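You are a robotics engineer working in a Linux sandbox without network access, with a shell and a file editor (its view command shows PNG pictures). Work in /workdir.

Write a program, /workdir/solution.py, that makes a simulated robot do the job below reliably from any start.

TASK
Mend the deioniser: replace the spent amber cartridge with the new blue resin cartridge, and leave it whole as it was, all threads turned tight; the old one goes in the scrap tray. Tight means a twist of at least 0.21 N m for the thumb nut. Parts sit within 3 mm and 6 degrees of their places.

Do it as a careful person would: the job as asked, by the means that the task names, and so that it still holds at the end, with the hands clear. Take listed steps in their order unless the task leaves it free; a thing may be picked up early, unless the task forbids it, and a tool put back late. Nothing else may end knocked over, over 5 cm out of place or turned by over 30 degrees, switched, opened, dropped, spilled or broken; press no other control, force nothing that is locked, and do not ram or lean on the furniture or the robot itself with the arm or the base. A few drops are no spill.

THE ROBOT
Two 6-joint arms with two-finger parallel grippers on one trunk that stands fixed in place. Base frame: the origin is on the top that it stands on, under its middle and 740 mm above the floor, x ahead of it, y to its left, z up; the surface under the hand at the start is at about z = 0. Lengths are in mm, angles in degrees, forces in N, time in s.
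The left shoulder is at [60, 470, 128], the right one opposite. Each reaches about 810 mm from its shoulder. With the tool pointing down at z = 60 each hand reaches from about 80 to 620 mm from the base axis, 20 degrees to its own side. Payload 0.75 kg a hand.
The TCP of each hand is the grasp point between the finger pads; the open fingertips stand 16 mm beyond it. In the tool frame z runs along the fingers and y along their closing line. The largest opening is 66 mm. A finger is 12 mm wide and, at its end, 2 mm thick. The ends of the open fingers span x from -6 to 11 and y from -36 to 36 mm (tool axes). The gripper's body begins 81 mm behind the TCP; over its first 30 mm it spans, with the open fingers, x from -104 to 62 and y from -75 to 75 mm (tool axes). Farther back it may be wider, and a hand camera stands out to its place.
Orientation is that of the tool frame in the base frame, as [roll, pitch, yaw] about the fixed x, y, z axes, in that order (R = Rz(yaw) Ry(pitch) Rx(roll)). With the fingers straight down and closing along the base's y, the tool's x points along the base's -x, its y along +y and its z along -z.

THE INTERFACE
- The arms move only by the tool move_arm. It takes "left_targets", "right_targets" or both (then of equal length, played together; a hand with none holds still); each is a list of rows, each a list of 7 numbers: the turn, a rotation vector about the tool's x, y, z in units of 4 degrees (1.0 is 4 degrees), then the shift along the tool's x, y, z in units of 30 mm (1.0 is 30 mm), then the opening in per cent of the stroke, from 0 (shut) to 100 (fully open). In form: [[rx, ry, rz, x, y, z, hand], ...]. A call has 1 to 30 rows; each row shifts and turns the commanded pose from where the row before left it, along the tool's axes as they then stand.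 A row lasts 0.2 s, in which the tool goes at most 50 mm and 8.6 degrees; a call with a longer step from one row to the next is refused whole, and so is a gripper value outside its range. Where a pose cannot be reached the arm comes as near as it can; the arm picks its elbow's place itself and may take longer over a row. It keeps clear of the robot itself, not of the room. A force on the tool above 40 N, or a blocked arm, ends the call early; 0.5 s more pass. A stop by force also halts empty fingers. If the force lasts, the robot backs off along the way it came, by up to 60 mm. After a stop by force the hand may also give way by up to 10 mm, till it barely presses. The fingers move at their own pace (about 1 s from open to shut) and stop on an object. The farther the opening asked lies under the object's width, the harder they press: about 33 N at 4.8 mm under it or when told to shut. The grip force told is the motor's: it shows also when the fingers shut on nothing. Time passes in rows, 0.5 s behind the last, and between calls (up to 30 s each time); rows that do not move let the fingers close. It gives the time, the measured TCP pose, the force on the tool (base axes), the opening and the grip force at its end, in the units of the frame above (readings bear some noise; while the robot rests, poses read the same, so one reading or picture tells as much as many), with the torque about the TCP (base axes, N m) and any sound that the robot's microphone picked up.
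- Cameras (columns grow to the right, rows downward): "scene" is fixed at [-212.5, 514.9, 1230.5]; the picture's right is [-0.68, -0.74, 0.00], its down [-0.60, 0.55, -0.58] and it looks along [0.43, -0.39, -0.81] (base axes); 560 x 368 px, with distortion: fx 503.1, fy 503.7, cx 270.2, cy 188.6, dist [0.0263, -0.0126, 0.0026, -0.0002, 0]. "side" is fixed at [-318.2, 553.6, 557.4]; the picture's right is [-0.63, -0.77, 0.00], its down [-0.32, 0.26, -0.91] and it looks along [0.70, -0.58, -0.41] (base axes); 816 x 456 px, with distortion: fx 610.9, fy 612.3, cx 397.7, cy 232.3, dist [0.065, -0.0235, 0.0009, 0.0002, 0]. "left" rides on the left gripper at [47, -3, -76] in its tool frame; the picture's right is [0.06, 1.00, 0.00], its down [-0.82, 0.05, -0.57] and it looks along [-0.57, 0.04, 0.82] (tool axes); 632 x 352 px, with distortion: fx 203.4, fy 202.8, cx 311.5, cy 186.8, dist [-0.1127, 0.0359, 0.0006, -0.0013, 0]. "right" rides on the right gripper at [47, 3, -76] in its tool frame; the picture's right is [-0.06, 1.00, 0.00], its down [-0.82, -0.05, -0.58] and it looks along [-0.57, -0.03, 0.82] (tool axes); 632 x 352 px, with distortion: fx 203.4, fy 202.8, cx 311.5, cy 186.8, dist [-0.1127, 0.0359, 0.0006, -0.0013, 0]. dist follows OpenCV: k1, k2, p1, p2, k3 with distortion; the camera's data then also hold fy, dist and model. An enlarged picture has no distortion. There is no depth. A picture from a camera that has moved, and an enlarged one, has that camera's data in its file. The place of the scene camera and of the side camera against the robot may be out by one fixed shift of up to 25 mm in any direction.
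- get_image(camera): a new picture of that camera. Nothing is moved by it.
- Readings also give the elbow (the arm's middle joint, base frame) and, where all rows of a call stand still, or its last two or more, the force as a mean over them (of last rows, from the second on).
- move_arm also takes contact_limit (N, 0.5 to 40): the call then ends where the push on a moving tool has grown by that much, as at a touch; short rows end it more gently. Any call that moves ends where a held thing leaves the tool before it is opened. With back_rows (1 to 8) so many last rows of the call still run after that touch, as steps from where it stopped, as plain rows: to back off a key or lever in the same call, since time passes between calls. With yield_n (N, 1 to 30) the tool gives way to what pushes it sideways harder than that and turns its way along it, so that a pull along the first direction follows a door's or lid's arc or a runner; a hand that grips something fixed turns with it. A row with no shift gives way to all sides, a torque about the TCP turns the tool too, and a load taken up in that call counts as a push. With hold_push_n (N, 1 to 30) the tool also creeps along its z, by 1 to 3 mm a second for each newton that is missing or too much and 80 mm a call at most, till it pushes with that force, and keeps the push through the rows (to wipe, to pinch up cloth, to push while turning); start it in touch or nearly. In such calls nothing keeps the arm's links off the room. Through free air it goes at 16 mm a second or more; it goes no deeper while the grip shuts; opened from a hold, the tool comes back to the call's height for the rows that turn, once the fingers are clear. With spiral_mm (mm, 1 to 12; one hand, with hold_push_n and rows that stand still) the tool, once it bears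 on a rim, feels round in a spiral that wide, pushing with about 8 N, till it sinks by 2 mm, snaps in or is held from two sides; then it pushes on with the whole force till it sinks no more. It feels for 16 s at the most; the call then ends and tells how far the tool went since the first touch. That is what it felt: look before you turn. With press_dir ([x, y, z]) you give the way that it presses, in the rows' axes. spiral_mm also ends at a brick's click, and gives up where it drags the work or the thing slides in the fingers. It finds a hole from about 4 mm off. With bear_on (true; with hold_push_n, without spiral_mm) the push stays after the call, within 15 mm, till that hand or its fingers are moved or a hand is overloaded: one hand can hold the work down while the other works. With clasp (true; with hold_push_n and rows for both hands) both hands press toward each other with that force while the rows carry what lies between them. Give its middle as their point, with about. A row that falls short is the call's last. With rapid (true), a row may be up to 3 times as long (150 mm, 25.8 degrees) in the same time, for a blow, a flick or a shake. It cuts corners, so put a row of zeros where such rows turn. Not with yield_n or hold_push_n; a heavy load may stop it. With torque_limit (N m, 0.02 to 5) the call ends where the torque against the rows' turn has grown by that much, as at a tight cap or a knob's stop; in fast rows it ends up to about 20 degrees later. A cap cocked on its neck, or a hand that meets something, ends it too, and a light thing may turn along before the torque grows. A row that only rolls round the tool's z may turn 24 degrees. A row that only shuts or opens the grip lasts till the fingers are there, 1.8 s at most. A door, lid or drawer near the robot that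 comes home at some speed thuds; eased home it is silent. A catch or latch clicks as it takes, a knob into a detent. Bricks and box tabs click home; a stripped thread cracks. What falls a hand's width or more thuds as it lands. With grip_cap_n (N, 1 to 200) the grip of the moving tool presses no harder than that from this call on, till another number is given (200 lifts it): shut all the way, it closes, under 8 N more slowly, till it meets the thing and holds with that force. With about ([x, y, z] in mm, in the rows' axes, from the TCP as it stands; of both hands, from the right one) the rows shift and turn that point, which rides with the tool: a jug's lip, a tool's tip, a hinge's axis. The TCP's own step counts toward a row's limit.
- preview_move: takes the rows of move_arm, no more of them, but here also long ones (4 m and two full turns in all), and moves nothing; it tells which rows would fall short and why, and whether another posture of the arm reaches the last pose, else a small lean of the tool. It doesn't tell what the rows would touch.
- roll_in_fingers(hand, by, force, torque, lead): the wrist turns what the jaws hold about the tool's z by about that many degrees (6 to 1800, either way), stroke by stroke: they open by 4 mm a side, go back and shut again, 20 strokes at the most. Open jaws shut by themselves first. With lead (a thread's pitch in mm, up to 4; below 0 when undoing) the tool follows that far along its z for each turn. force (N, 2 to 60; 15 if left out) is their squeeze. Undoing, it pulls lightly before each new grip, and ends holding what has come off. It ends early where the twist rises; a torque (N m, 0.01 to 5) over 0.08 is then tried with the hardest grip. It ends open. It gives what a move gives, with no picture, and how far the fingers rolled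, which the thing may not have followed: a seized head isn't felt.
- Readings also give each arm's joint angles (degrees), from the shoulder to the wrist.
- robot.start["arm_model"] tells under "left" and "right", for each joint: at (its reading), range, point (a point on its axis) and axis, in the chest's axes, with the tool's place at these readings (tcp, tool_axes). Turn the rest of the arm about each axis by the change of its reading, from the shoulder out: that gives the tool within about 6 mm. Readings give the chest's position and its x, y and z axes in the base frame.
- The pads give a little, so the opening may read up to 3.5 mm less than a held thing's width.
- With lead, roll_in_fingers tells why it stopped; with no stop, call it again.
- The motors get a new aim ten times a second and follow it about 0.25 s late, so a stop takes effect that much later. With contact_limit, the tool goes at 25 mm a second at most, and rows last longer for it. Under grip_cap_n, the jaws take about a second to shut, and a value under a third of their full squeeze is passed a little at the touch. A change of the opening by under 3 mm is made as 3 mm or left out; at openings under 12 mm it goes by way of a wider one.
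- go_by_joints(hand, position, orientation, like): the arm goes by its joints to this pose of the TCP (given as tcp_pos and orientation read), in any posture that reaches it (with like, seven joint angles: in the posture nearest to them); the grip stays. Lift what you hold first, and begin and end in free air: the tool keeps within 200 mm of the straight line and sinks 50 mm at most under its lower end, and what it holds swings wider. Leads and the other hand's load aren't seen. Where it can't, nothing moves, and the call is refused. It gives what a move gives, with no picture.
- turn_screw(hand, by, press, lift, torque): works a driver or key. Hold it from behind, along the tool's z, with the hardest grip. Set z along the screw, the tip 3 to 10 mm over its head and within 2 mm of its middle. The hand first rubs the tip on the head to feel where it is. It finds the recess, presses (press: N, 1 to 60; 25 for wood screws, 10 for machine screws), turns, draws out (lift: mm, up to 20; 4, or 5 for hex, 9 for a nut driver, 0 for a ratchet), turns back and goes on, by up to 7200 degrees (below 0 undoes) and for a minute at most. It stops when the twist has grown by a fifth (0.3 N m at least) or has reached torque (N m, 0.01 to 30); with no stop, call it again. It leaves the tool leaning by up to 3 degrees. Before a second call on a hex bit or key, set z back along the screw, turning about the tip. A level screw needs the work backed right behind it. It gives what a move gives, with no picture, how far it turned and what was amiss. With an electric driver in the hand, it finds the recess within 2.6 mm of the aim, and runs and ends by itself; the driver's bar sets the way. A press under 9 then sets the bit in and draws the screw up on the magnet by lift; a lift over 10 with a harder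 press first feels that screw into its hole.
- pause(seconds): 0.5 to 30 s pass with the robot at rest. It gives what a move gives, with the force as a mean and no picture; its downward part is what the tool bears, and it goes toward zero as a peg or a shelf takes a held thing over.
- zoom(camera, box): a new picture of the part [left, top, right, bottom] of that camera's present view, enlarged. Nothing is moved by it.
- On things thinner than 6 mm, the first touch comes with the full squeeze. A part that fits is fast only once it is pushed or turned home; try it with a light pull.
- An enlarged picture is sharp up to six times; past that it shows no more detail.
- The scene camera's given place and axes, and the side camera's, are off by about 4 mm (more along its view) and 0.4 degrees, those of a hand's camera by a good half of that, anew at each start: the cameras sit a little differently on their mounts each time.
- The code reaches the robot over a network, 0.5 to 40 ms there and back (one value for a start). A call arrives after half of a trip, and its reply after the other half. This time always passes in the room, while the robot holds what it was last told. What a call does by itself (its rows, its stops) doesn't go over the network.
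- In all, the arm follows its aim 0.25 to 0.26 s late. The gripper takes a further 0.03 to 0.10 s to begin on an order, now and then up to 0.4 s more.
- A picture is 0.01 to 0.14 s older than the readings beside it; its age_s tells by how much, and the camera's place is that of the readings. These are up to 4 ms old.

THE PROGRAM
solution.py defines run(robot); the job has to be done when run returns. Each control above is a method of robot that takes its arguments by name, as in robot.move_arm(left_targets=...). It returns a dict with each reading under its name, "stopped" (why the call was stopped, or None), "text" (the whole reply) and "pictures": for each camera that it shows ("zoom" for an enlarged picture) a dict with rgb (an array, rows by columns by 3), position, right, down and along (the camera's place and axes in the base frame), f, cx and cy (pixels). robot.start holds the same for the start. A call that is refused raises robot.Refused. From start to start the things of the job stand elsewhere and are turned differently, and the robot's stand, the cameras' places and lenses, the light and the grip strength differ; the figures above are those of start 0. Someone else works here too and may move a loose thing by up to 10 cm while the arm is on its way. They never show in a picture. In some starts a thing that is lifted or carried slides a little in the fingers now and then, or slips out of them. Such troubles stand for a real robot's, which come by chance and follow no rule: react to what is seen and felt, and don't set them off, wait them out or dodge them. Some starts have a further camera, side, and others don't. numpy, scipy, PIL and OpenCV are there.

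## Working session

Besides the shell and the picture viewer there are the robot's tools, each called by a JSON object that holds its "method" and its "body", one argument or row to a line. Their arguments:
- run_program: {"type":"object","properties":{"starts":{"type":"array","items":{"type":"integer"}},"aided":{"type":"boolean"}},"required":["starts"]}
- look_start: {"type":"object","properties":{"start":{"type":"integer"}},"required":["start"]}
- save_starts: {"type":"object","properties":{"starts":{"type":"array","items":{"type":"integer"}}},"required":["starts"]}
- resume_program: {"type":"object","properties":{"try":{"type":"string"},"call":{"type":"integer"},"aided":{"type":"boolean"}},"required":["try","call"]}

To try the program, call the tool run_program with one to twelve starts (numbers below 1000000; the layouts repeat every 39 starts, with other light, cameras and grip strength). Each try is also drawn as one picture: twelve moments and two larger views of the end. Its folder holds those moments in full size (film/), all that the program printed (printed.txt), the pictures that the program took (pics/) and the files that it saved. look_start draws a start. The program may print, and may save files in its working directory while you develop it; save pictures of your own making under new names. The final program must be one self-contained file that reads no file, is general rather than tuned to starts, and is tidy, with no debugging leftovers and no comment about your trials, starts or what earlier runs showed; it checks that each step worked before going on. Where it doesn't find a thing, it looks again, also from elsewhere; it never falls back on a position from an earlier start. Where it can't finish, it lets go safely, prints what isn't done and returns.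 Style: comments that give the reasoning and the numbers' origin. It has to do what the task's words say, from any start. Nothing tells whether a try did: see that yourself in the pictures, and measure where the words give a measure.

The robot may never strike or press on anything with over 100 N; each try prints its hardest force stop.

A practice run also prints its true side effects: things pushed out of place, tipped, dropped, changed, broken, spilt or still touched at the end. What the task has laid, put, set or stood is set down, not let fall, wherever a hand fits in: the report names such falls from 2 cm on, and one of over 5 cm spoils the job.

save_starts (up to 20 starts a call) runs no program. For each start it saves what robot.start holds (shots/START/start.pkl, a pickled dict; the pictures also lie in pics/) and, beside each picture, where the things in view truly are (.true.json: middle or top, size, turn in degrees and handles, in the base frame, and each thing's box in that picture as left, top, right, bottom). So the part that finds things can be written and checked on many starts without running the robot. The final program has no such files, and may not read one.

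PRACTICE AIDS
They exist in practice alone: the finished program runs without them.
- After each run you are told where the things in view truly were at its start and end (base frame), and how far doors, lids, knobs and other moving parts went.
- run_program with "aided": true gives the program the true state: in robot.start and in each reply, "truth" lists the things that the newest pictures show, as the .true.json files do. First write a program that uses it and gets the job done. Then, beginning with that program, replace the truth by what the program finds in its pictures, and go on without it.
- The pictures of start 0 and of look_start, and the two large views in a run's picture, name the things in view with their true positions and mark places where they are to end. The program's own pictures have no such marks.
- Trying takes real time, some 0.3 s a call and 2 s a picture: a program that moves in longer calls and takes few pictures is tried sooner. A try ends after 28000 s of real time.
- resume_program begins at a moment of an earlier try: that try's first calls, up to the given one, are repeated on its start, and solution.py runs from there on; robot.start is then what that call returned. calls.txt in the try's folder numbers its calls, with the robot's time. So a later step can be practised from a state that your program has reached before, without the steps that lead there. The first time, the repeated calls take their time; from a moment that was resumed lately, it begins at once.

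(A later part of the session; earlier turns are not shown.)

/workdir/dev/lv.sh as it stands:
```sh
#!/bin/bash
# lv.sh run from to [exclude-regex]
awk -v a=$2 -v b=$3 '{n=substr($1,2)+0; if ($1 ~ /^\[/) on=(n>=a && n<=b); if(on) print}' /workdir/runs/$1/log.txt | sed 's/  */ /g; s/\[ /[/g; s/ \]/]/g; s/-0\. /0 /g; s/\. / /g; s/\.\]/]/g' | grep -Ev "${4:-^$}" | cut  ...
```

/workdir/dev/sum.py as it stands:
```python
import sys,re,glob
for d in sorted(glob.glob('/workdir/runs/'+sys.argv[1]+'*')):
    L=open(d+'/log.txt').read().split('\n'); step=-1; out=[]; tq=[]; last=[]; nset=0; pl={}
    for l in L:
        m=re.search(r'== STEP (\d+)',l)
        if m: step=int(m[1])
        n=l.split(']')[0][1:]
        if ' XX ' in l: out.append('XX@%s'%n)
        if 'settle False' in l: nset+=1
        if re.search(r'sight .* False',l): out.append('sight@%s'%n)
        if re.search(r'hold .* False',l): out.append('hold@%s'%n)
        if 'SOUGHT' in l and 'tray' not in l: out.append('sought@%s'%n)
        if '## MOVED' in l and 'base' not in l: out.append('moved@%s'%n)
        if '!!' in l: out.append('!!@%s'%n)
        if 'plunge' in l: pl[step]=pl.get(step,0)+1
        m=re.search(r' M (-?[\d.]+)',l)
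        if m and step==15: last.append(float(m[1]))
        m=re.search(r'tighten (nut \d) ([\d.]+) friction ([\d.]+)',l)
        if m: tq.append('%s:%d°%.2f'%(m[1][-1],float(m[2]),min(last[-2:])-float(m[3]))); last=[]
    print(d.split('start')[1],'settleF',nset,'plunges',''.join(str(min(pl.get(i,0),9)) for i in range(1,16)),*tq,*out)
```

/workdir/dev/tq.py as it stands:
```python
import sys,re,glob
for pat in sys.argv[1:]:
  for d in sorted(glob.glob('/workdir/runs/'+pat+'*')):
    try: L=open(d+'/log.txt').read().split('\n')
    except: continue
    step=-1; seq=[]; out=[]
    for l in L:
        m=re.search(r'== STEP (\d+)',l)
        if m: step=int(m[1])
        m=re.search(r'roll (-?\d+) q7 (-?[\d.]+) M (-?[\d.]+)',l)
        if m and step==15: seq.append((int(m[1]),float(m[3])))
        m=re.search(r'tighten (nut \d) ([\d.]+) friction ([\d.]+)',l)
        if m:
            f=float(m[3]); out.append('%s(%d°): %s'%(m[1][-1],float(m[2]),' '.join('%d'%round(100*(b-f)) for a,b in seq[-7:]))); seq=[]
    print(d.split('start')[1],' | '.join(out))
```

{"method": "run_program", "body": {
  "starts": [105,106,107,108,109,110,111,112,113,114,115,116],
  "aided": true
}}

```text
start 105: the program ran to its end; ended at 975 s after 745 calls; force stops 0; side effects: none; picture: runs/074_start105/film.png
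truly, at the start (base frame, mm): deioniser base middle [354.0, 353.0, 67.0], turned -87.0 degrees; carbon cartridge middle [351.0, 411.0, 64.0], turned -87.0 degrees; blue resin cartridge middle [257.0, 314.0, 42.0], turned 50.0 degrees; fine filter cartridge middle [357.0, 295.0, 64.0], turned -87.0 degrees; deioniser head middle [354.0, 353.0, 105.0], turned -87.0 degrees; pressure sleeve middle [349.0, 453.0, 118.0], turned -87.0 degrees; pressure sleeve middle [359.0, 253.0, 118.0], turned -87.0 degrees; thumb nut middle [349.0, 453.0, 131.0], turned -87.0 degrees; thumb nut middle [359.0, 253.0, 131.0], turned -87.0 degrees; spent amber cartridge middle [354.0, 353.0, 64.0], turned -87.0 degrees; spent tray top [202.0, 70.0, 4.0], turned -143.0 degrees; sonde body middle [340.0, -480.0, 38.0], turned -90.0 degrees; battery middle [248.0, -355.0, 30.0], turned -90.0 degrees; sealing ring middle [215.0, -480.0, 16.0], turned -90.0 degrees; battery middle [202.0, -355.0, 30.0], turned -90.0 degrees; seal rest middle [215.0, -480.0, 7.0], turned -90.0 degrees
truly, at the end (base frame, mm): deioniser base middle [354.0, 353.0, 67.0], turned -87.0 degrees; carbon cartridge middle [351.0, 411.0, 64.0], turned -87.0 degrees; blue resin cartridge middle [354.0, 353.0, 64.0], turned 70.0 degrees; fine filter cartridge middle [357.0, 295.0, 64.0], turned -87.0 degrees; deioniser head middle [355.0, 353.0, 105.0], turned -87.0 degrees; pressure sleeve middle [349.0, 452.0, 118.0], turned -87.0 degrees; pressure sleeve middle [360.0, 254.0, 117.0], turned -72.0 degrees; thumb nut middle [349.0, 453.0, 131.0], turned 170.0 degrees; thumb nut middle [359.0, 253.0, 130.0], turned -34.0 degrees; spent amber cartridge middle [190.0, 106.0, 46.0], turned -140.0 degrees; spent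 tray top [202.0, 70.0, 4.0], turned -143.0 degrees; sonde body middle [340.0, -480.0, 38.0], turned -90.0 degrees; battery middle [248.0, -355.0, 30.0], turned -90.0 degrees; sealing ring middle [215.0, -480.0, 16.0], turned -90.0 degrees; leaflet middle [540.0, 142.0, 133.0], turned -84.0 degrees; battery middle [202.0, -355.0, 30.0], turned -90.0 degrees
1@20 2@114 3@211 4@235 5@260 6@284 7@320 8@349 9@380 10@382 11@424 12@459 13@495 14@594 15@691 16@743 17@745 real 940 s cpu 43

start 106: the program ran to its end; ended at 1160 s after 869 calls; force stops 0; side effects: di nut0 on the floor; picture: runs/074_start106/film.png
truly, at the start (base frame, mm): deioniser base middle [236.0, 199.0, 67.0], turned -44.0 degrees; carbon cartridge middle [194.0, 239.0, 64.0], turned -44.0 degrees; blue resin cartridge middle [301.0, 425.0, 42.0], turned 121.0 degrees; fine filter cartridge middle [278.0, 159.0, 64.0], turned -44.0 degrees; deioniser head middle [236.0, 199.0, 105.0], turned -44.0 degrees; pressure sleeve middle [164.0, 268.0, 118.0], turned -44.0 degrees; pressure sleeve middle [308.0, 130.0, 118.0], turned -44.0 degrees; thumb nut middle [164.0, 268.0, 131.0], turned -44.0 degrees; thumb nut middle [308.0, 130.0, 131.0], turned -44.0 degrees; spent amber cartridge middle [236.0, 199.0, 64.0], turned -44.0 degrees; spent tray top [326.0, -80.0, 4.0], turned -21.0 degrees; sonde body middle [340.0, -480.0, 38.0], turned -90.0 degrees; sealing ring middle [215.0, -480.0, 16.0], turned -90.0 degrees; battery middle [248.0, -355.0, 30.0], turned -90.0 degrees; seal rest middle [215.0, -480.0, 7.0], turned -90.0 degrees; battery middle [202.0, -355.0, 30.0], turned -90.0 degrees
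truly, at the end (base frame, mm): deioniser base middle [236.0, 199.0, 67.0], turned -44.0 degrees; carbon cartridge middle [194.0, 239.0, 64.0], turned -44.0 degrees; blue resin cartridge middle [236.0, 199.0, 64.0], turned 62.0 degrees; fine filter cartridge middle [278.0, 159.0, 64.0], turned -44.0 degrees; deioniser head middle [236.0, 199.0, 105.0], turned -44.0 degrees; pressure sleeve middle [164.0, 269.0, 118.0], turned -45.0 degrees; pressure sleeve middle [308.0, 130.0, 118.0], turned -134.0 degrees; thumb nut middle [-1999.0, 622.0, -725.0], turned -22.0 degrees; thumb nut middle [335.0, 259.0, 8.0], turned -167.0 degrees; spent amber cartridge middle [330.0, -46.0, 46.0], turned -51.0 degrees; spent tray top [326.0, -80.0, 4.0], turned -21.0 degrees; sonde body middle [340.0, -480.0, 38.0], turned -90.0 degrees; leaflet middle [520.0, 114.0, 133.0], turned -86.0 degrees; sealing ring middle [215.0, -480.0, 16.0], turned -90.0 degrees; battery middle [248.0, -355.0, 30.0], turned -90.0 degrees; seal rest middle [215.0, -480.0, 7.0], turned -90.0 degrees
1@20 2@112 3@210 4@231 5@252 6@276 7@318 8@349 9@384 10@386 11@425 12@459 13@523 Trying to screw on the nut 1: stopped in row 13 (left hand): the held thing left the tool; the commanded pose is now the measured one.
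Trying to screw on the nut 1: the nut 1 has walked off its rod.
Trying to screw on the nut 1: the nut 1 is not between the fingers.
Trying to screw on the nut 1: the nut 1 was not found again.
Trying to screw on the nut 1: the nut 1 was not found again.
Trying to screw on the nut 1: the nut 1 was not found again.
FAILED screw on the nut 1
real 981 s cpu 135

start 107: the program ran to its end; ended at 1191 s after 923 calls; force stops 0; side effects: none; picture: runs/074_start107/film.png
truly, at the start (base frame, mm): deioniser base middle [170.0, 152.0, 67.0], turned -112.0 degrees; carbon cartridge middle [191.0, 206.0, 64.0], turned -112.0 degrees; blue resin cartridge middle [331.0, 158.0, 42.0], turned 138.0 degrees; fine filter cartridge middle [148.0, 98.0, 64.0], turned -112.0 degrees; deioniser head middle [170.0, 152.0, 105.0], turned -112.0 degrees; pressure sleeve middle [206.0, 245.0, 118.0], turned -112.0 degrees; pressure sleeve middle [133.0, 59.0, 118.0], turned -112.0 degrees; thumb nut middle [206.0, 245.0, 131.0], turned -112.0 degrees; thumb nut middle [133.0, 59.0, 131.0], turned -112.0 degrees; spent amber cartridge middle [170.0, 152.0, 64.0], turned -112.0 degrees; spent tray top [366.0, 31.0, 4.0], turned 124.0 degrees; sonde body middle [340.0, -480.0, 38.0], turned -90.0 degrees; sealing ring middle [215.0, -480.0, 16.0], turned -90.0 degrees; battery middle [248.0, -355.0, 30.0], turned -90.0 degrees; seal rest middle [215.0, -480.0, 7.0], turned -90.0 degrees; battery middle [202.0, -355.0, 30.0], turned -90.0 degrees
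truly, at the end (base frame, mm): deioniser base middle [170.0, 152.0, 67.0], turned -112.0 degrees; carbon cartridge middle [191.0, 205.0, 64.0], turned -111.0 degrees; blue resin cartridge middle [170.0, 152.0, 64.0], turned 131.0 degrees; fine filter cartridge middle [149.0, 98.0, 64.0], turned -111.0 degrees; deioniser head middle [170.0, 151.0, 105.0], turned -111.0 degrees; pressure sleeve middle [206.0, 245.0, 118.0], turned -124.0 degrees; pressure sleeve middle [133.0, 59.0, 117.0], turned -170.0 degrees; thumb nut middle [206.0, 245.0, 131.0], turned -66.0 degrees; thumb nut middle [133.0, 59.0, 130.0], turned -74.0 degrees; spent amber cartridge middle [354.0, 37.0, 46.0], turned 148.0 degrees; spent tray top [366.0, 31.0, 4.0], turned 124.0 degrees; sonde body middle [340.0, -480.0, 38.0], turned -90.0 degrees; sealing ring middle [215.0, -480.0, 16.0], turned -90.0 degrees; battery middle [248.0, -355.0, 30.0], turned -90.0 degrees; seal rest middle [215.0, -480.0, 7.0], turned -90.0 degrees; scrap tray middle [366.0, 31.0, 12.0], turned 124.0 degrees
1@20 2@115 3@208 4@231 5@252 6@279 7@350 Trying to stand the amber cartridge in the tray: stopped in row 7 (left hand): the held thing left the tool; the commanded pose is now the measured one.
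8@452 9@485 10@487 11@532 12@566 13@605 Trying to screw on the nut 1: stopped in row 16 (left hand): the held thing left the tool; the commanded pose is now the measured one.
14@781 15@877 16@921 17@923 real 1065 s cpu 73

start 108: the program ran to its end; ended at 1241 s after 907 calls; force stops 0; side effects: none; picture: runs/074_start108/film.png
truly, at the start (base frame, mm): deioniser base middle [413.0, 181.0, 67.0], turned -88.0 degrees; carbon cartridge middle [411.0, 239.0, 64.0], turned -88.0 degrees; blue resin cartridge middle [303.0, 136.0, 42.0], turned 34.0 degrees; fine filter cartridge middle [415.0, 123.0, 64.0], turned -88.0 degrees; deioniser head middle [413.0, 181.0, 105.0], turned -88.0 degrees; pressure sleeve middle [409.0, 281.0, 118.0], turned -88.0 degrees; pressure sleeve middle [417.0, 81.0, 118.0], turned -88.0 degrees; thumb nut middle [409.0, 281.0, 131.0], turned -88.0 degrees; thumb nut middle [417.0, 81.0, 131.0], turned -88.0 degrees; spent amber cartridge middle [413.0, 181.0, 64.0], turned -88.0 degrees; spent tray top [240.0, -35.0, 4.0], turned -122.0 degrees; sealing ring middle [265.0, -430.0, 16.0], turned -90.0 degrees; sonde body middle [390.0, -430.0, 38.0], turned -90.0 degrees; seal rest middle [265.0, -430.0, 7.0], turned -90.0 degrees; leaflet middle [574.0, 202.0, 133.0], turned -90.0 degrees; battery middle [298.0, -305.0, 30.0], turned -90.0 degrees
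truly, at the end (base frame, mm): deioniser base middle [413.0, 181.0, 67.0], turned -88.0 degrees; carbon cartridge middle [411.0, 239.0, 64.0], turned -88.0 degrees; blue resin cartridge middle [413.0, 181.0, 64.0], turned 51.0 degrees; fine filter cartridge middle [416.0, 123.0, 64.0], turned -87.0 degrees; deioniser head middle [413.0, 181.0, 105.0], turned -88.0 degrees; pressure sleeve middle [410.0, 281.0, 118.0], turned 77.0 degrees; pressure sleeve middle [417.0, 82.0, 118.0], turned -88.0 degrees; thumb nut middle [410.0, 281.0, 131.0], turned -154.0 degrees; thumb nut middle [538.0, -118.0, 15.0], turned -4.0 degrees; spent amber cartridge middle [215.0, -3.0, 46.0], turned -122.0 degrees; spent tray top [240.0, -35.0, 4.0], turned -122.0 degrees; scrap tray middle [240.0, -35.0, 12.0], turned -122.0 degrees; oxygen probe middle [270.0, -235.0, 37.0], turned -90.0 degrees; turbidity probe middle [315.0, -235.0, 37.0], turned -90.0 degrees; acidity probe middle [360.0, -235.0, 37.0], turned -90.0 degrees; probe stand middle [360.0, -235.0, 8.0], turned -90.0 degrees
1@20 2@118 3@215 4@239 5@262 6@287 7@334 8@362 9@392 10@394 11@433 12@469 13@508 14@609 Trying to screw on the nut 2: the nut 2 is not between the fingers.
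Trying to screw on the nut 2: the nut 2 was not found again.
Trying to screw on the nut 2: the nut 2 was not found again.
Trying to screw on the nut 2: the nut 2 was not found again.
Trying to screw on the nut 2: the nut 2 was not found again.
Trying to screw on the nut 2: the nut 2 was not found again.
FAILED screw on the nut 2
real 1102 s cpu 155

start 109: the program ran to its end; ended at 1021 s after 782 calls; force stops 0; side effects: none; picture: runs/074_start109/film.png
truly, at the start (base frame, mm): deioniser base middle [311.0, 345.0, 67.0], turned -101.0 degrees; carbon cartridge middle [322.0, 402.0, 64.0], turned -101.0 degrees; blue resin cartridge middle [431.0, 122.0, 42.0], turned -146.0 degrees; fine filter cartridge middle [301.0, 288.0, 64.0], turned -101.0 degrees; deioniser head middle [311.0, 345.0, 105.0], turned -101.0 degrees; pressure sleeve middle [330.0, 444.0, 118.0], turned -101.0 degrees; pressure sleeve middle [293.0, 247.0, 118.0], turned -101.0 degrees; thumb nut middle [330.0, 444.0, 131.0], turned -101.0 degrees; thumb nut middle [293.0, 247.0, 131.0], turned -101.0 degrees; spent amber cartridge middle [311.0, 345.0, 64.0], turned -101.0 degrees; spent tray top [323.0, 35.0, 4.0], turned -14.0 degrees; sealing ring middle [265.0, -480.0, 16.0], turned -90.0 degrees; battery middle [298.0, -355.0, 30.0], turned -90.0 degrees; sonde body middle [390.0, -480.0, 38.0], turned -90.0 degrees; battery middle [252.0, -355.0, 30.0], turned -90.0 degrees; seal rest middle [265.0, -480.0, 7.0], turned -90.0 degrees
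truly, at the end (base frame, mm): deioniser base middle [310.0, 343.0, 67.0], turned -101.0 degrees; carbon cartridge middle [321.0, 400.0, 64.0], turned -100.0 degrees; blue resin cartridge middle [310.0, 343.0, 64.0], turned -141.0 degrees; fine filter cartridge middle [300.0, 286.0, 64.0], turned -100.0 degrees; deioniser head middle [310.0, 343.0, 105.0], turned -101.0 degrees; pressure sleeve middle [329.0, 441.0, 118.0], turned -100.0 degrees; pressure sleeve middle [292.0, 245.0, 117.0], turned -102.0 degrees; thumb nut middle [329.0, 441.0, 131.0], turned 172.0 degrees; thumb nut middle [291.0, 245.0, 130.0], turned 79.0 degrees; spent amber cartridge middle [325.0, 70.0, 46.0], turned -135.0 degrees; spent tray top [323.0, 35.0, 4.0], turned -14.0 degrees; sealing ring middle [265.0, -480.0, 16.0], turned -90.0 degrees; battery middle [298.0, -355.0, 30.0], turned -90.0 degrees; sonde body middle [390.0, -480.0, 38.0], turned -90.0 degrees; battery middle [252.0, -355.0, 30.0], turned -90.0 degrees; seal rest middle [265.0, -480.0, 7.0], turned -90.0 degrees
1@20 2@116 3@231 4@255 5@282 6@309 7@356 8@388 9@418 10@420 11@468 12@503 13@540 14@639 15@733 16@780 17@782 real 955 s cpu 43

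start 110: the program ran to its end; ended at 1036 s after 837 calls; force stops 0; side effects: none; picture: runs/074_start110/film.png
truly, at the start (base frame, mm): deioniser base middle [328.0, 147.0, 67.0], turned -94.0 degrees; carbon cartridge middle [332.0, 205.0, 64.0], turned -94.0 degrees; cartridge seal middle [332.0, 205.0, 94.0], turned -94.0 degrees; blue resin cartridge middle [206.0, 255.0, 42.0], turned 3.0 degrees; fine filter cartridge middle [325.0, 89.0, 64.0], turned -94.0 degrees; deioniser head middle [328.0, 147.0, 105.0], turned -94.0 degrees; pressure sleeve middle [335.0, 246.0, 118.0], turned -94.0 degrees; pressure sleeve middle [322.0, 47.0, 118.0], turned -94.0 degrees; thumb nut middle [335.0, 246.0, 131.0], turned -94.0 degrees; thumb nut middle [322.0, 47.0, 131.0], turned -94.0 degrees; spent amber cartridge middle [328.0, 147.0, 64.0], turned -94.0 degrees; spent tray top [242.0, -95.0, 4.0], turned -100.0 degrees; scrap tray middle [242.0, -95.0, 12.0], turned -100.0 degrees; leaflet middle [527.0, 112.0, 133.0], turned -82.0 degrees; turbidity probe middle [265.0, -285.0, 37.0], turned -90.0 degrees; acidity probe middle [310.0, -285.0, 37.0], turned -90.0 degrees
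truly, at the end (base frame, mm): deioniser base middle [329.0, 147.0, 67.0], turned -94.0 degrees; carbon cartridge middle [333.0, 204.0, 64.0], turned -94.0 degrees; cartridge seal middle [333.0, 204.0, 94.0], turned -94.0 degrees; blue resin cartridge middle [329.0, 146.0, 64.0], turned 15.0 degrees; fine filter cartridge middle [325.0, 89.0, 64.0], turned -94.0 degrees; deioniser head middle [329.0, 146.0, 105.0], turned -94.0 degrees; pressure sleeve middle [335.0, 246.0, 118.0], turned -93.0 degrees; pressure sleeve middle [322.0, 47.0, 117.0], turned -92.0 degrees; thumb nut middle [336.0, 246.0, 131.0], turned 166.0 degrees; thumb nut middle [322.0, 47.0, 130.0], turned -125.0 degrees; spent amber cartridge middle [207.0, -81.0, 46.0], turned -110.0 degrees; spent tray top [243.0, -95.0, 4.0], turned -100.0 degrees; leaflet middle [527.0, 112.0, 133.0], turned -82.0 degrees; battery middle [248.0, -355.0, 30.0], turned -90.0 degrees; battery middle [202.0, -355.0, 30.0], turned -90.0 degrees; turbidity probe middle [265.0, -285.0, 37.0], turned -90.0 degrees
1@21 2@116 3@209 4@232 5@255 6@282 7@336 8@365 9@400 10@402 11@438 12@497 13@533 14@637 15@735 16@835 17@837 real 966 s cpu 53

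start 111: the program ran to its end; ended at 1105 s after 866 calls; force stops 0; side effects: none; picture: runs/074_start111/film.png
truly, at the start (base frame, mm): deioniser base middle [316.0, 161.0, 67.0], turned -91.0 degrees; carbon cartridge middle [316.0, 219.0, 64.0], turned -91.0 degrees; blue resin cartridge middle [211.0, 44.0, 42.0], turned -170.0 degrees; fine filter cartridge middle [315.0, 103.0, 64.0], turned -91.0 degrees; deioniser head middle [316.0, 161.0, 105.0], turned -91.0 degrees; pressure sleeve middle [317.0, 261.0, 118.0], turned -91.0 degrees; pressure sleeve middle [315.0, 61.0, 118.0], turned -91.0 degrees; thumb nut middle [317.0, 261.0, 131.0], turned -91.0 degrees; thumb nut middle [315.0, 61.0, 131.0], turned -91.0 degrees; spent amber cartridge middle [316.0, 161.0, 64.0], turned -91.0 degrees; spent tray top [182.0, -98.0, 4.0], turned -83.0 degrees; leaflet middle [531.0, 181.0, 133.0], turned -92.0 degrees; sonde body middle [340.0, -480.0, 38.0], turned -90.0 degrees; sealing ring middle [215.0, -480.0, 16.0], turned -90.0 degrees; battery middle [248.0, -355.0, 30.0], turned -90.0 degrees; battery middle [202.0, -355.0, 30.0], turned -90.0 degrees
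truly, at the end (base frame, mm): deioniser base middle [316.0, 161.0, 67.0], turned -91.0 degrees; carbon cartridge middle [317.0, 219.0, 64.0], turned -91.0 degrees; blue resin cartridge middle [316.0, 161.0, 64.0], turned -156.0 degrees; fine filter cartridge middle [315.0, 103.0, 64.0], turned -91.0 degrees; deioniser head middle [316.0, 161.0, 105.0], turned -90.0 degrees; pressure sleeve middle [316.0, 261.0, 118.0], turned -91.0 degrees; pressure sleeve middle [314.0, 62.0, 117.0], turned -2.0 degrees; thumb nut middle [317.0, 261.0, 131.0], turned -177.0 degrees; thumb nut middle [315.0, 61.0, 130.0], turned 50.0 degrees; spent amber cartridge middle [150.0, -95.0, 46.0], turned -133.0 degrees; spent tray top [182.0, -98.0, 4.0], turned -83.0 degrees; leaflet middle [531.0, 181.0, 133.0], turned -92.0 degrees; sonde body middle [340.0, -480.0, 38.0], turned -90.0 degrees; battery middle [248.0, -355.0, 30.0], turned -90.0 degrees; sealing ring middle [215.0, -480.0, 16.0], turned -90.0 degrees; battery middle [202.0, -355.0, 30.0], turned -90.0 degrees
1@20 2@113 3@210 4@233 5@256 6@284 7@345 8@379 9@415 10@417 11@456 12@492 13@556 14@653 15@781 16@864 17@866 real 1013 s cpu 57

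start 112: the program ran to its end; ended at 953 s after 748 calls; force stops 0; side effects: none; picture: runs/074_start112/film.png
truly, at the start (base frame, mm): deioniser base middle [289.0, 145.0, 67.0], turned -61.0 degrees; carbon cartridge middle [261.0, 195.0, 64.0], turned -61.0 degrees; blue resin cartridge middle [266.0, 335.0, 42.0], turned 85.0 degrees; fine filter cartridge middle [318.0, 94.0, 64.0], turned -61.0 degrees; deioniser head middle [289.0, 145.0, 105.0], turned -61.0 degrees; pressure sleeve middle [240.0, 232.0, 118.0], turned -61.0 degrees; pressure sleeve middle [338.0, 57.0, 118.0], turned -61.0 degrees; thumb nut middle [240.0, 232.0, 131.0], turned -61.0 degrees; thumb nut middle [338.0, 57.0, 131.0], turned -61.0 degrees; spent amber cartridge middle [289.0, 145.0, 64.0], turned -61.0 degrees; spent tray top [335.0, -106.0, 4.0], turned -90.0 degrees; sonde body middle [340.0, -480.0, 38.0], turned -90.0 degrees; sealing ring middle [215.0, -480.0, 16.0], turned -90.0 degrees; battery middle [248.0, -355.0, 30.0], turned -90.0 degrees; seal rest middle [215.0, -480.0, 7.0], turned -90.0 degrees; battery middle [202.0, -355.0, 30.0], turned -90.0 degrees
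truly, at the end (base frame, mm): deioniser base middle [289.0, 144.0, 67.0], turned -61.0 degrees; carbon cartridge middle [261.0, 195.0, 64.0], turned -61.0 degrees; blue resin cartridge middle [289.0, 144.0, 64.0], turned 70.0 degrees; fine filter cartridge middle [317.0, 94.0, 64.0], turned -61.0 degrees; deioniser head middle [289.0, 144.0, 105.0], turned -61.0 degrees; pressure sleeve middle [240.0, 232.0, 118.0], turned -61.0 degrees; pressure sleeve middle [339.0, 58.0, 118.0], turned -92.0 degrees; thumb nut middle [240.0, 232.0, 131.0], turned -145.0 degrees; thumb nut middle [338.0, 57.0, 130.0], turned 71.0 degrees; spent amber cartridge middle [304.0, -96.0, 46.0], turned -76.0 degrees; spent tray top [335.0, -106.0, 4.0], turned -90.0 degrees; sonde body middle [340.0, -480.0, 38.0], turned -90.0 degrees; sealing ring middle [215.0, -480.0, 16.0], turned -90.0 degrees; battery middle [248.0, -355.0, 30.0], turned -90.0 degrees; seal rest middle [215.0, -480.0, 7.0], turned -90.0 degrees; scrap tray middle [335.0, -106.0, 12.0], turned -90.0 degrees
1@20 2@115 3@217 4@241 5@265 6@288 7@326 8@358 9@394 10@396 11@434 12@470 13@506 14@602 15@703 16@746 17@748 real 904 s cpu 42

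start 113: the program ran to its end; ended at 992 s after 767 calls; force stops 0; side effects: none; picture: runs/074_start113/film.png
truly, at the start (base frame, mm): deioniser base middle [198.0, 290.0, 67.0], turned -101.0 degrees; carbon cartridge middle [209.0, 347.0, 64.0], turned -101.0 degrees; blue resin cartridge middle [380.0, 187.0, 42.0], turned 78.0 degrees; fine filter cartridge middle [188.0, 233.0, 64.0], turned -101.0 degrees; deioniser head middle [198.0, 290.0, 105.0], turned -101.0 degrees; pressure sleeve middle [217.0, 388.0, 118.0], turned -101.0 degrees; pressure sleeve middle [180.0, 192.0, 118.0], turned -101.0 degrees; thumb nut middle [217.0, 388.0, 131.0], turned -101.0 degrees; thumb nut middle [180.0, 192.0, 131.0], turned -101.0 degrees; spent amber cartridge middle [198.0, 290.0, 64.0], turned -101.0 degrees; spent tray top [327.0, 38.0, 4.0], turned 111.0 degrees; sonde body middle [340.0, -430.0, 38.0], turned -90.0 degrees; sealing ring middle [215.0, -430.0, 16.0], turned -90.0 degrees; seal rest middle [215.0, -430.0, 7.0], turned -90.0 degrees; battery middle [248.0, -305.0, 30.0], turned -90.0 degrees; battery middle [202.0, -305.0, 30.0], turned -90.0 degrees
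truly, at the end (base frame, mm): deioniser base middle [197.0, 290.0, 67.0], turned -101.0 degrees; carbon cartridge middle [208.0, 347.0, 64.0], turned -101.0 degrees; blue resin cartridge middle [197.0, 290.0, 64.0], turned 81.0 degrees; fine filter cartridge middle [186.0, 233.0, 64.0], turned -100.0 degrees; deioniser head middle [197.0, 290.0, 105.0], turned -100.0 degrees; pressure sleeve middle [216.0, 388.0, 118.0], turned -85.0 degrees; pressure sleeve middle [178.0, 192.0, 117.0], turned -101.0 degrees; thumb nut middle [216.0, 388.0, 131.0], turned 16.0 degrees; thumb nut middle [178.0, 192.0, 130.0], turned 23.0 degrees; spent amber cartridge middle [290.0, 37.0, 46.0], turned -115.0 degrees; spent tray top [327.0, 38.0, 4.0], turned 111.0 degrees; sonde body middle [340.0, -430.0, 38.0], turned -90.0 degrees; sealing ring middle [215.0, -430.0, 16.0], turned -90.0 degrees; seal rest middle [215.0, -430.0, 7.0], turned -90.0 degrees; battery middle [248.0, -305.0, 30.0], turned -90.0 degrees; battery middle [202.0, -305.0, 30.0], turned -90.0 degrees
1@20 2@115 3@211 4@232 5@255 6@281 7@315 8@343 9@379 10@381 11@412 12@447 13@479 14@573 15@671 16@765 17@767 real 942 s cpu 46

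start 114: the program ran to its end; ended at 977 s after 747 calls; force stops 0; side effects: none; picture: runs/074_start114/film.png
truly, at the start (base frame, mm): deioniser base middle [253.0, 209.0, 67.0], turned -116.0 degrees; carbon cartridge middle [278.0, 261.0, 64.0], turned -116.0 degrees; blue resin cartridge middle [422.0, 219.0, 42.0], turned 168.0 degrees; fine filter cartridge middle [227.0, 157.0, 64.0], turned -116.0 degrees; deioniser head middle [253.0, 209.0, 105.0], turned -116.0 degrees; pressure sleeve middle [297.0, 299.0, 118.0], turned -116.0 degrees; pressure sleeve middle [209.0, 119.0, 118.0], turned -116.0 degrees; thumb nut middle [297.0, 299.0, 131.0], turned -116.0 degrees; thumb nut middle [209.0, 119.0, 131.0], turned -116.0 degrees; spent amber cartridge middle [253.0, 209.0, 64.0], turned -116.0 degrees; spent tray top [356.0, -31.0, 4.0], turned 83.0 degrees; sonde body middle [340.0, -480.0, 38.0], turned -90.0 degrees; sealing ring middle [215.0, -480.0, 16.0], turned -90.0 degrees; battery middle [248.0, -355.0, 30.0], turned -90.0 degrees; seal rest middle [215.0, -480.0, 7.0], turned -90.0 degrees; battery middle [202.0, -355.0, 30.0], turned -90.0 degrees
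truly, at the end (base frame, mm): deioniser base middle [252.0, 209.0, 67.0], turned -116.0 degrees; carbon cartridge middle [278.0, 261.0, 64.0], turned -116.0 degrees; blue resin cartridge middle [253.0, 209.0, 64.0], turned 158.0 degrees; fine filter cartridge middle [227.0, 157.0, 64.0], turned -116.0 degrees; deioniser head middle [253.0, 209.0, 105.0], turned -116.0 degrees; pressure sleeve middle [296.0, 299.0, 118.0], turned 11.0 degrees; pressure sleeve middle [209.0, 120.0, 118.0], turned 155.0 degrees; thumb nut middle [296.0, 299.0, 131.0], turned -101.0 degrees; thumb nut middle [208.0, 119.0, 130.0], turned 52.0 degrees; spent amber cartridge middle [323.0, -16.0, 46.0], turned -127.0 degrees; spent tray top [356.0, -31.0, 4.0], turned 83.0 degrees; sonde body middle [340.0, -480.0, 38.0], turned -90.0 degrees; sealing ring middle [215.0, -480.0, 16.0], turned -90.0 degrees; battery middle [248.0, -355.0, 30.0], turned -90.0 degrees; seal rest middle [215.0, -480.0, 7.0], turned -90.0 degrees; battery middle [202.0, -355.0, 30.0], turned -90.0 degrees
1@21 2@116 3@211 4@233 5@255 6@279 7@318 8@352 9@381 10@383 11@436 12@471 13@506 14@600 15@700 16@745 17@747 real 922 s cpu 47

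start 115: the program ran to its end; ended at 1099 s after 837 calls; force stops 4, the hardest at 48 N; side effects: buffer carton1 was pushed out of place; picture: runs/074_start115/film.png
truly, at the start (base frame, mm): deioniser base middle [178.0, 277.0, 67.0], turned -106.0 degrees; carbon cartridge middle [194.0, 333.0, 64.0], turned -106.0 degrees; blue resin cartridge middle [318.0, 195.0, 42.0], turned -47.0 degrees; fine filter cartridge middle [162.0, 221.0, 64.0], turned -106.0 degrees; deioniser head middle [178.0, 277.0, 105.0], turned -106.0 degrees; pressure sleeve middle [206.0, 373.0, 118.0], turned -106.0 degrees; pressure sleeve middle [151.0, 181.0, 118.0], turned -106.0 degrees; thumb nut middle [206.0, 373.0, 131.0], turned -106.0 degrees; thumb nut middle [151.0, 181.0, 131.0], turned -106.0 degrees; spent amber cartridge middle [178.0, 277.0, 64.0], turned -106.0 degrees; spent tray top [159.0, 2.0, 4.0], turned 115.0 degrees; sonde body middle [340.0, -480.0, 38.0], turned -90.0 degrees; sealing ring middle [215.0, -480.0, 16.0], turned -90.0 degrees; battery middle [248.0, -355.0, 30.0], turned -90.0 degrees; seal rest middle [215.0, -480.0, 7.0], turned -90.0 degrees; battery middle [202.0, -355.0, 30.0], turned -90.0 degrees
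truly, at the end (base frame, mm): deioniser base middle [173.0, 279.0, 67.0], turned -109.0 degrees; carbon cartridge middle [191.0, 334.0, 64.0], turned -108.0 degrees; blue resin cartridge middle [172.0, 279.0, 64.0], turned -79.0 degrees; fine filter cartridge middle [154.0, 224.0, 64.0], turned -109.0 degrees; deioniser head middle [173.0, 279.0, 105.0], turned -109.0 degrees; pressure sleeve middle [205.0, 374.0, 118.0], turned -168.0 degrees; pressure sleeve middle [141.0, 185.0, 117.0], turned -2.0 degrees; thumb nut middle [205.0, 374.0, 131.0], turned 135.0 degrees; thumb nut middle [141.0, 185.0, 130.0], turned 50.0 degrees; spent amber cartridge middle [171.0, 10.0, 46.0], turned -123.0 degrees; spent tray top [145.0, -21.0, 4.0], turned 116.0 degrees; sonde body middle [340.0, -480.0, 38.0], turned -90.0 degrees; sealing ring middle [215.0, -480.0, 16.0], turned -90.0 degrees; battery middle [248.0, -355.0, 30.0], turned -90.0 degrees; seal rest middle [215.0, -480.0, 7.0], turned -90.0 degrees; battery middle [202.0, -355.0, 30.0], turned -90.0 degrees
1@20 2@112 3@215 4@239 5@263 6@289 7@331 8@361 9@389 10@391 11@462 Trying to put on the sleeve 1: stopped in row 10 (left hand): the force on the tool passed its limit at 48 N (the readings are from after the stop); the commanded pose is now the measured one.
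Trying to put on the sleeve 1: stopped in row 9 (left hand): the force on the tool passed its limit at 48 N (the readings are from after the stop); the commanded pose is now the measured one.
Trying to put on the sleeve 1: stopped in row 14 (left hand): the force on the tool passed its limit at 46 N (the readings are from after the stop); the commanded pose is now the measured one.
Trying to put on the sleeve 1: stopped in row 2 (left hand): the force on the tool passed its limit at 42 N (the readings are from after the stop); the commanded pose is now the measured one.
12@516 13@558 14@662 15@770 16@835 17@837 real 981 s cpu 50

start 116: the program ran to its end; ended at 988 s after 767 calls; force stops 0; side effects: none; picture: runs/074_start116/film.png
truly, at the start (base frame, mm): deioniser base middle [341.0, 152.0, 67.0], turned -119.0 degrees; carbon cartridge middle [370.0, 203.0, 64.0], turned -119.0 degrees; blue resin cartridge middle [237.0, 359.0, 42.0], turned -58.0 degrees; fine filter cartridge middle [313.0, 102.0, 64.0], turned -119.0 degrees; deioniser head middle [341.0, 152.0, 105.0], turned -119.0 degrees; pressure sleeve middle [390.0, 240.0, 118.0], turned -119.0 degrees; pressure sleeve middle [292.0, 65.0, 118.0], turned -119.0 degrees; thumb nut middle [390.0, 240.0, 131.0], turned -119.0 degrees; thumb nut middle [292.0, 65.0, 131.0], turned -119.0 degrees; spent amber cartridge middle [341.0, 152.0, 64.0], turned -119.0 degrees; spent tray top [354.0, -93.0, 4.0], turned -98.0 degrees; sonde body middle [340.0, -480.0, 38.0], turned -90.0 degrees; battery middle [248.0, -355.0, 30.0], turned -90.0 degrees; sealing ring middle [215.0, -480.0, 16.0], turned -90.0 degrees; battery middle [202.0, -355.0, 30.0], turned -90.0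 degrees; seal rest middle [215.0, -480.0, 7.0], turned -90.0 degrees
truly, at the end (base frame, mm): deioniser base middle [338.0, 153.0, 67.0], turned -121.0 degrees; carbon cartridge middle [369.0, 203.0, 64.0], turned -120.0 degrees; blue resin cartridge middle [338.0, 153.0, 64.0], turned -89.0 degrees; fine filter cartridge middle [308.0, 104.0, 64.0], turned -121.0 degrees; deioniser head middle [338.0, 153.0, 105.0], turned -121.0 degrees; pressure sleeve middle [389.0, 239.0, 118.0], turned -119.0 degrees; pressure sleeve middle [287.0, 67.0, 118.0], turned -122.0 degrees; thumb nut middle [390.0, 239.0, 131.0], turned -171.0 degrees; thumb nut middle [287.0, 68.0, 130.0], turned -53.0 degrees; spent amber cartridge middle [319.0, -75.0, 46.0], turned -99.0 degrees; spent tray top [354.0, -93.0, 4.0], turned -98.0 degrees; leaflet middle [570.0, 113.0, 133.0], turned -93.0 degrees; sonde body middle [340.0, -480.0, 38.0], turned -90.0 degrees; battery middle [248.0, -355.0, 30.0], turned -90.0 degrees; sealing ring middle [215.0, -480.0, 16.0], turned -90.0 degrees; battery middle [202.0, -355.0, 30.0], turned -90.0 degrees
1@20 2@112 3@212 4@234 5@255 6@280 7@312 8@342 Trying to put in the blue cartridge: the blue is not held as it was.
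Trying to put in the blue cartridge: the blue is not held as it was.
9@405 10@407 11@446 12@481 13@523 14@620 15@717 16@765 17@767 real 957 s cpu 58
```

```bash
cd /workdir; python dev/sum.py 074; python dev/tq.py 074
```

```text
105 settleF 2 plunges 332223230333222 2:147°0.33 1:9°0.22
106 settleF 1 plunges 332223230335900 !!@540 XX@540 sought@551 XX@659 !!@701 !!@702 XX@705 sight@714 XX@764
107 settleF 2 plunges 332225730333722 2:93°0.31 1:14°0.24 !!@367 XX@367 sought@378 hold@416 !!@621 XX@621 sought@632
108 settleF 3 plunges 332223230333220 !!@646 XX@650 XX@707
109 settleF 3 plunges 342223230333222 2:124°0.30 1:19°0.14 !!@164
110 settleF 3 plunges 332224230353225 2:185°0.24 1:44°0.21 2:9°0.40 sought@303
111 settleF 0 plunges 332225230335243 2:378°0.28 1:15°0.29
112 settleF 1 plunges 332223230333222 2:126°0.27 1:9°0.29
113 settleF 1 plunges 332223230333225 2:131°0.27 1:41°0.21 2:9°0.33
114 settleF 0 plunges 332223230533222 2:116°0.15 1:18°0.16
115 settleF 5 plunges 332223230533233 2:121°0.28 1:24°0.13 moved@393 sought@399 moved@442 moved@442 !!@463 XX@463 !!@468 XX@468 !!@473 XX@473 !!@475
116 settleF 1 plunges 332223250333222 2:104°0.11 1:18°0.24 hold@357 XX@357 hold@364 XX@364 hold@370
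105 2(147°): 26 28 22 16 33 33 41 | 1(9°): 36 39 22
106 
107 2(93°): 17 22 26 24 28 31 32 | 1(14°): 24 31 34 24
108 
109 2(124°): 20 22 24 18 28 30 35 | 1(19°): 18 34 37 14
110 2(185°): 21 22 25 28 27 31 24 | 1(44°): 14 30 35 8 35 21 | 2(9°): 43 48 40
111 2(378°): 18 25 25 25 30 28 39 | 1(15°): 23 27 29 44
112 2(126°): 14 18 15 24 28 30 27 | 1(9°): 38 35 29
113 2(131°): 17 24 22 21 27 27 33 | 1(41°): 29 16 18 40 38 46 21 | 2(9°): 35 43 33
114 2(116°): 22 21 26 26 28 33 15 | 1(18°): 20 27 31 16
115 2(121°): 20 17 18 26 29 28 35 | 1(24°): 31 2 38 13
116 2(104°): 18 21 25 26 29 28 11 | 1(18°): 26 24 32 37 24
```

```bash
cd /workdir; dev/lv.sh 074_start108 620 655; echo; dev/lv.sh 074_start106 536 720 "travel|search" | grep -v "roll 13[0-9] " | head -70
```

```text
[620] ex nut 2 [0.7 -0.4 0 0 0.1 0] sc 0.89/112 L0.85 
[622] ex nut 2 [0 0.1 0.6 0.1 0.2 0] sc 0.86/107 L0.77 
[622] hold nut 2 [-0.2 -0.1 21.2] [0.7 0.4] True
[624] travel [428.9 100.4 171.1] roll 138 r 522 err [0.5 1.6 -5.8 0.8 0.3 1.2]
[626] ex nut 2 [0.2 0 0.8 -0.4 0 -0] sc 0.91/165 L0.81 
[626] hold nut 2 [-0.2 -0.4 20.4] [0.3 0.4] True
[626] sight [0.4 -0.1 0 0 0 0.1] sc 0.91/426 L0.84 True 
[633] settle True 6 [0.1 0.5 1.6] [-0.4 -0.6 0.8] terr [-6.4 -13 -0.6]
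[639] plunge 6.7 of 9.0 n6 Fz 10.9 z 151.2
[640] grip 0 20 w 29.0 19.1 dev [100.8 -0.2 151.2]
[642] roll 138 q7 4.3 M 0.05 F [3.2 -4.3 3.5] dev [103 0.9 155] 
[644] roll 138 q7 -133.5 M 0.06 F [1.1 -1.5 0.1] dev [103.4 2.2 156.9] 
[646] !! None ['heard: thud']
[648] settle True 1 [-0.4 -0.4 -1.5] [0.3 -0.1 -0.4] 
[649] grip 0 20 w 7.3 28.0 dev [99.8 -0.1 148.1]
[650] XX g run_down stroke close_on <run_path>.Trouble: the nut 2 is not between the fingers
[651] TRUTH deioniser [413 181 67] y-88 t0| carbon ca [411 239 64] y-88 t0| blue resi [413 181 64] y51 t0| fine filt [416 123 64] y-87 t0| deioniser [413 181 105] y-88 t0

[537] ex nut 1 [0.3 -0.3 0 -0.1 0 0] sc 0.89/116 L0.76 
[539] ex nut 1 [0 0 -0.2 0.5 0.1 -0] sc 0.95/125 L0.87 
[539] hold nut 1 [0.6 0.2 21.5] [-0.5 0] True
[540] !! stopped in row 13 (left hand): the held thing left the tool; the commanded pose is now the measured one ['stopped in row 13 (left hand): the held thing left the 
[541] TRUTH deioniser [236 199 67] y-44 t0| carbon ca [194 239 64] y-44 t0| blue resi [236 199 64] y62 t0| fine filt [278 159 64] y-44 t0| cartridge [278 159 95] y-44 t0|
[543] grip 0 None w 0.0 9.5 dev [-66.6 88.8 68.1]
[551] SOUGHT nut 1 [237 274.3 16] False
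[555] ex nut 1 [-0.7 -1 0.1 0 0 -0] sc 0.93/209 L0.87 
[556] settle True 0 [-0.4 -0.6 -0.1] [-0.3 0 0] 
[558] plunge 18.8 of 18.6 n2 Fz 1.3 z 22.1
[560] grip 0 20 w 28.5 18.1 dev [-53.4 61.2 22.2]
[562] ex nut 1 [0.4 -0.4 0.1 0 0 0] sc 0.74/110 L0.62 
[564] ex nut 1 [0.2 -0.1 0.1 -0.2 0.1 -0] sc 0.88/129 L0.85 
[564] hold nut 1 [-0.6 0.7 7.2] [28.1 -0] True
[567] ex nut 1 [0.5 -0.4 -1.2 0.1 -0.1 -0.1] sc 0.83/127 L0.76 
[567] hold nut 1 [-0.6 0.5 8.5] [28.1 0.1] True
[571] plunge 8.5 of 13.3 n3 Fz 8.2 z 21.9
[578] ex nut 1 [-1.5 0.1 0.1 0 0 0] sc 0.93/231 L0.88 
[581] settle True 2 [0.6 0.4 0.2] [0.3 -0.1 0.4] 
[583] plunge 18.4 of 17.8 n2 Fz 1.7 z 19.6
[585] grip 0 20 w 29.4 17.5 dev [-28.2 -120.6 19.6]
[587] ex nut 1 [0.3 0.2 0.5 0.1 -0.1 -0] sc 0.88/143 L0.85 
[589] ex nut 1 [-0.6 0 0.5 0 -0.5 0] sc 0.93/151 L0.90 
[589] hold nut 1 [-2.8 0 7.7] [44.6 0.4] True
[592] ex nut 1 [0 -0.2 -0.2 -0.3 -0.3 0.1] sc 0.64/105 L0.28 
[592] hold nut 1 [-2.9 0.2 8] [44.9 0.3] True
[595] plunge 7.1 of 12.3 n2 Fz 7.2 z 22.2
[602] ex nut 1 [-4.9 -1.4 0.3 0 0 0.2] sc 0.98/228 L0.96 
[604] settle True 1 [0.4 0 -0.8] [-0.2 -0.4 -0.2] 
[607] plunge 29.4 of 27.8 n3 Fz 1.4 z 23.9
[609] grip 0 20 w 28.5 19.9 dev [10.2 -138.9 24.4]
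[611] ex nut 1 [-0.6 -0.3 0.3 -0.1 0.1 -0.2] sc 0.83/118 L0.73 
[613] ex nut 1 [-0.3 0 -0.2 0 0.1 -0.2] sc 0.88/126 L0.80 
[613] hold nut 1 [-3.7 0.8 19.8] [34.7 0.4] True
[615] ex nut 1 [0.3 -1.2 1.5 0.2 -0.2 0.1] sc 0.98/118 L0.94 
[615] hold nut 1 [-3.7 0.5 17.9] [34.6 0.2] True
[620] plunge 9.1 of 15.5 n4 Fz 8.1 z 16.9
[627] ex nut 1 [-0.2 -0.2 0 0 0 0] sc 0.96/213 L0.93 
[630] settle True 2 [0.5 -0.5 -0] [0.1 -0.1 0.1] 
[633] plunge 18.6 of 17.1 n3 Fz 2.3 z 20.0
[635] grip 0 20 w 29.4 18.4 dev [-65 -118.3 19.9]
[637] ex nut 1 [0.3 -0.4 0 0 0 -0] sc 0.97/127 L0.92 
[639] ex nut 1 [0.2 -0.1 0.5 -0.4 0.2 0] sc 0.90/118 L0.83 
[639] hold nut 1 [-1 0.7 19.6] [0.4 -0.2] True
[643] ex nut 1 [-0.2 0 -2.7 0 -0.1 -0] sc 0.75/147 L0.65 
[643] hold nut 1 [-0.9 0.8 22.2] [0.4 -0.1] True
[643] sight [-1.3 -0.1 0.2 0 0 0.1] sc 0.88/251 L0.83 True 
[645] settle True 1 [0.3 0.1 0.5] [-0.2 -0.3 0.3] terr [0.7 1.7 2.5]
[650] plunge 9.1 of 10.0 n5 Fz 9.9 z 151.6
[651] grip 0 20 w 29.4 17.6 dev [-97.1 -2.2 151.6]
[659] plunge 7.3 of -6.0 n3 Fz -2.0 z 160.5
[659] XX g run_down <run_path>.Trouble: the nut 1 has walked off its rod
[660] TRUTH deioniser [236 199 67] y-44 t0| carbon ca [194 239 64] y-44 t0| blue resi [236 199 64] y62 t0| fine filt [278 159 64] y-44 t0| deioniser [236 199 105] y-44 t0
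[662] grip 0 None w 29.4 18.0 dev [-98.4 -4.5 160.6]
[665] ex nut 1 [0.1 -0.1 -1.8 -0.2 0.3 0] sc 0.62/83 L0.45 of 5 first 0.56 total [0.1 -0.1 3.2]
[665] hold nut 1 [-0.9 0.1 19.1] [0.8 -0.1] True
[669] plunge 8.4 of 13.8 n3 Fz 8.6 z 18.5
[676] ex nut 1 [1 0.1 0 0 0 0] sc 0.98/222 L0.96 
[677] settle True 0 [0.6 0.1 -0.7] [-0.1 -0.2 -0.2] 
[680] plunge 18.9 of 17.8 n3 Fz 0.8 z 20.4
[682] grip 0 20 w 29.4 19.3 dev [-73.5 -108 20.8]
[684] ex nut 1 [0.6 -0.1 0 0 0.1 -0] sc 0.77/101 L0.61 
[686] ex nut 1 [0.1 -0.1 -0.4 -0.3 0.3 0] sc 0.76/100 L0.72 
[686] hold nut 1 [0.3 0.7 21] [0.5 -0.4] True
[690] ex nut 1 [0 0 -1.9 -0.2 0 -0] sc 0.82/158 L0.77 
[690] hold nut 1 [0.4 0.7 22.9] [0.3 -0.3] True
[690] sight [0.2 0 0.1 0 0 -0] sc 0.87/239 L0.81 True 
[691] settle True 0 [-0.4 0.2 1.4] [-0.4 -0.1 -0.1] terr [1.7 1.9 2.4]
[694] plunge 6.0 of 9.1 n3 Fz 5.7 z 154.5
[695] grip 0 20 w 29.4 19.2 dev [-98.7 0.3 154.5]
```

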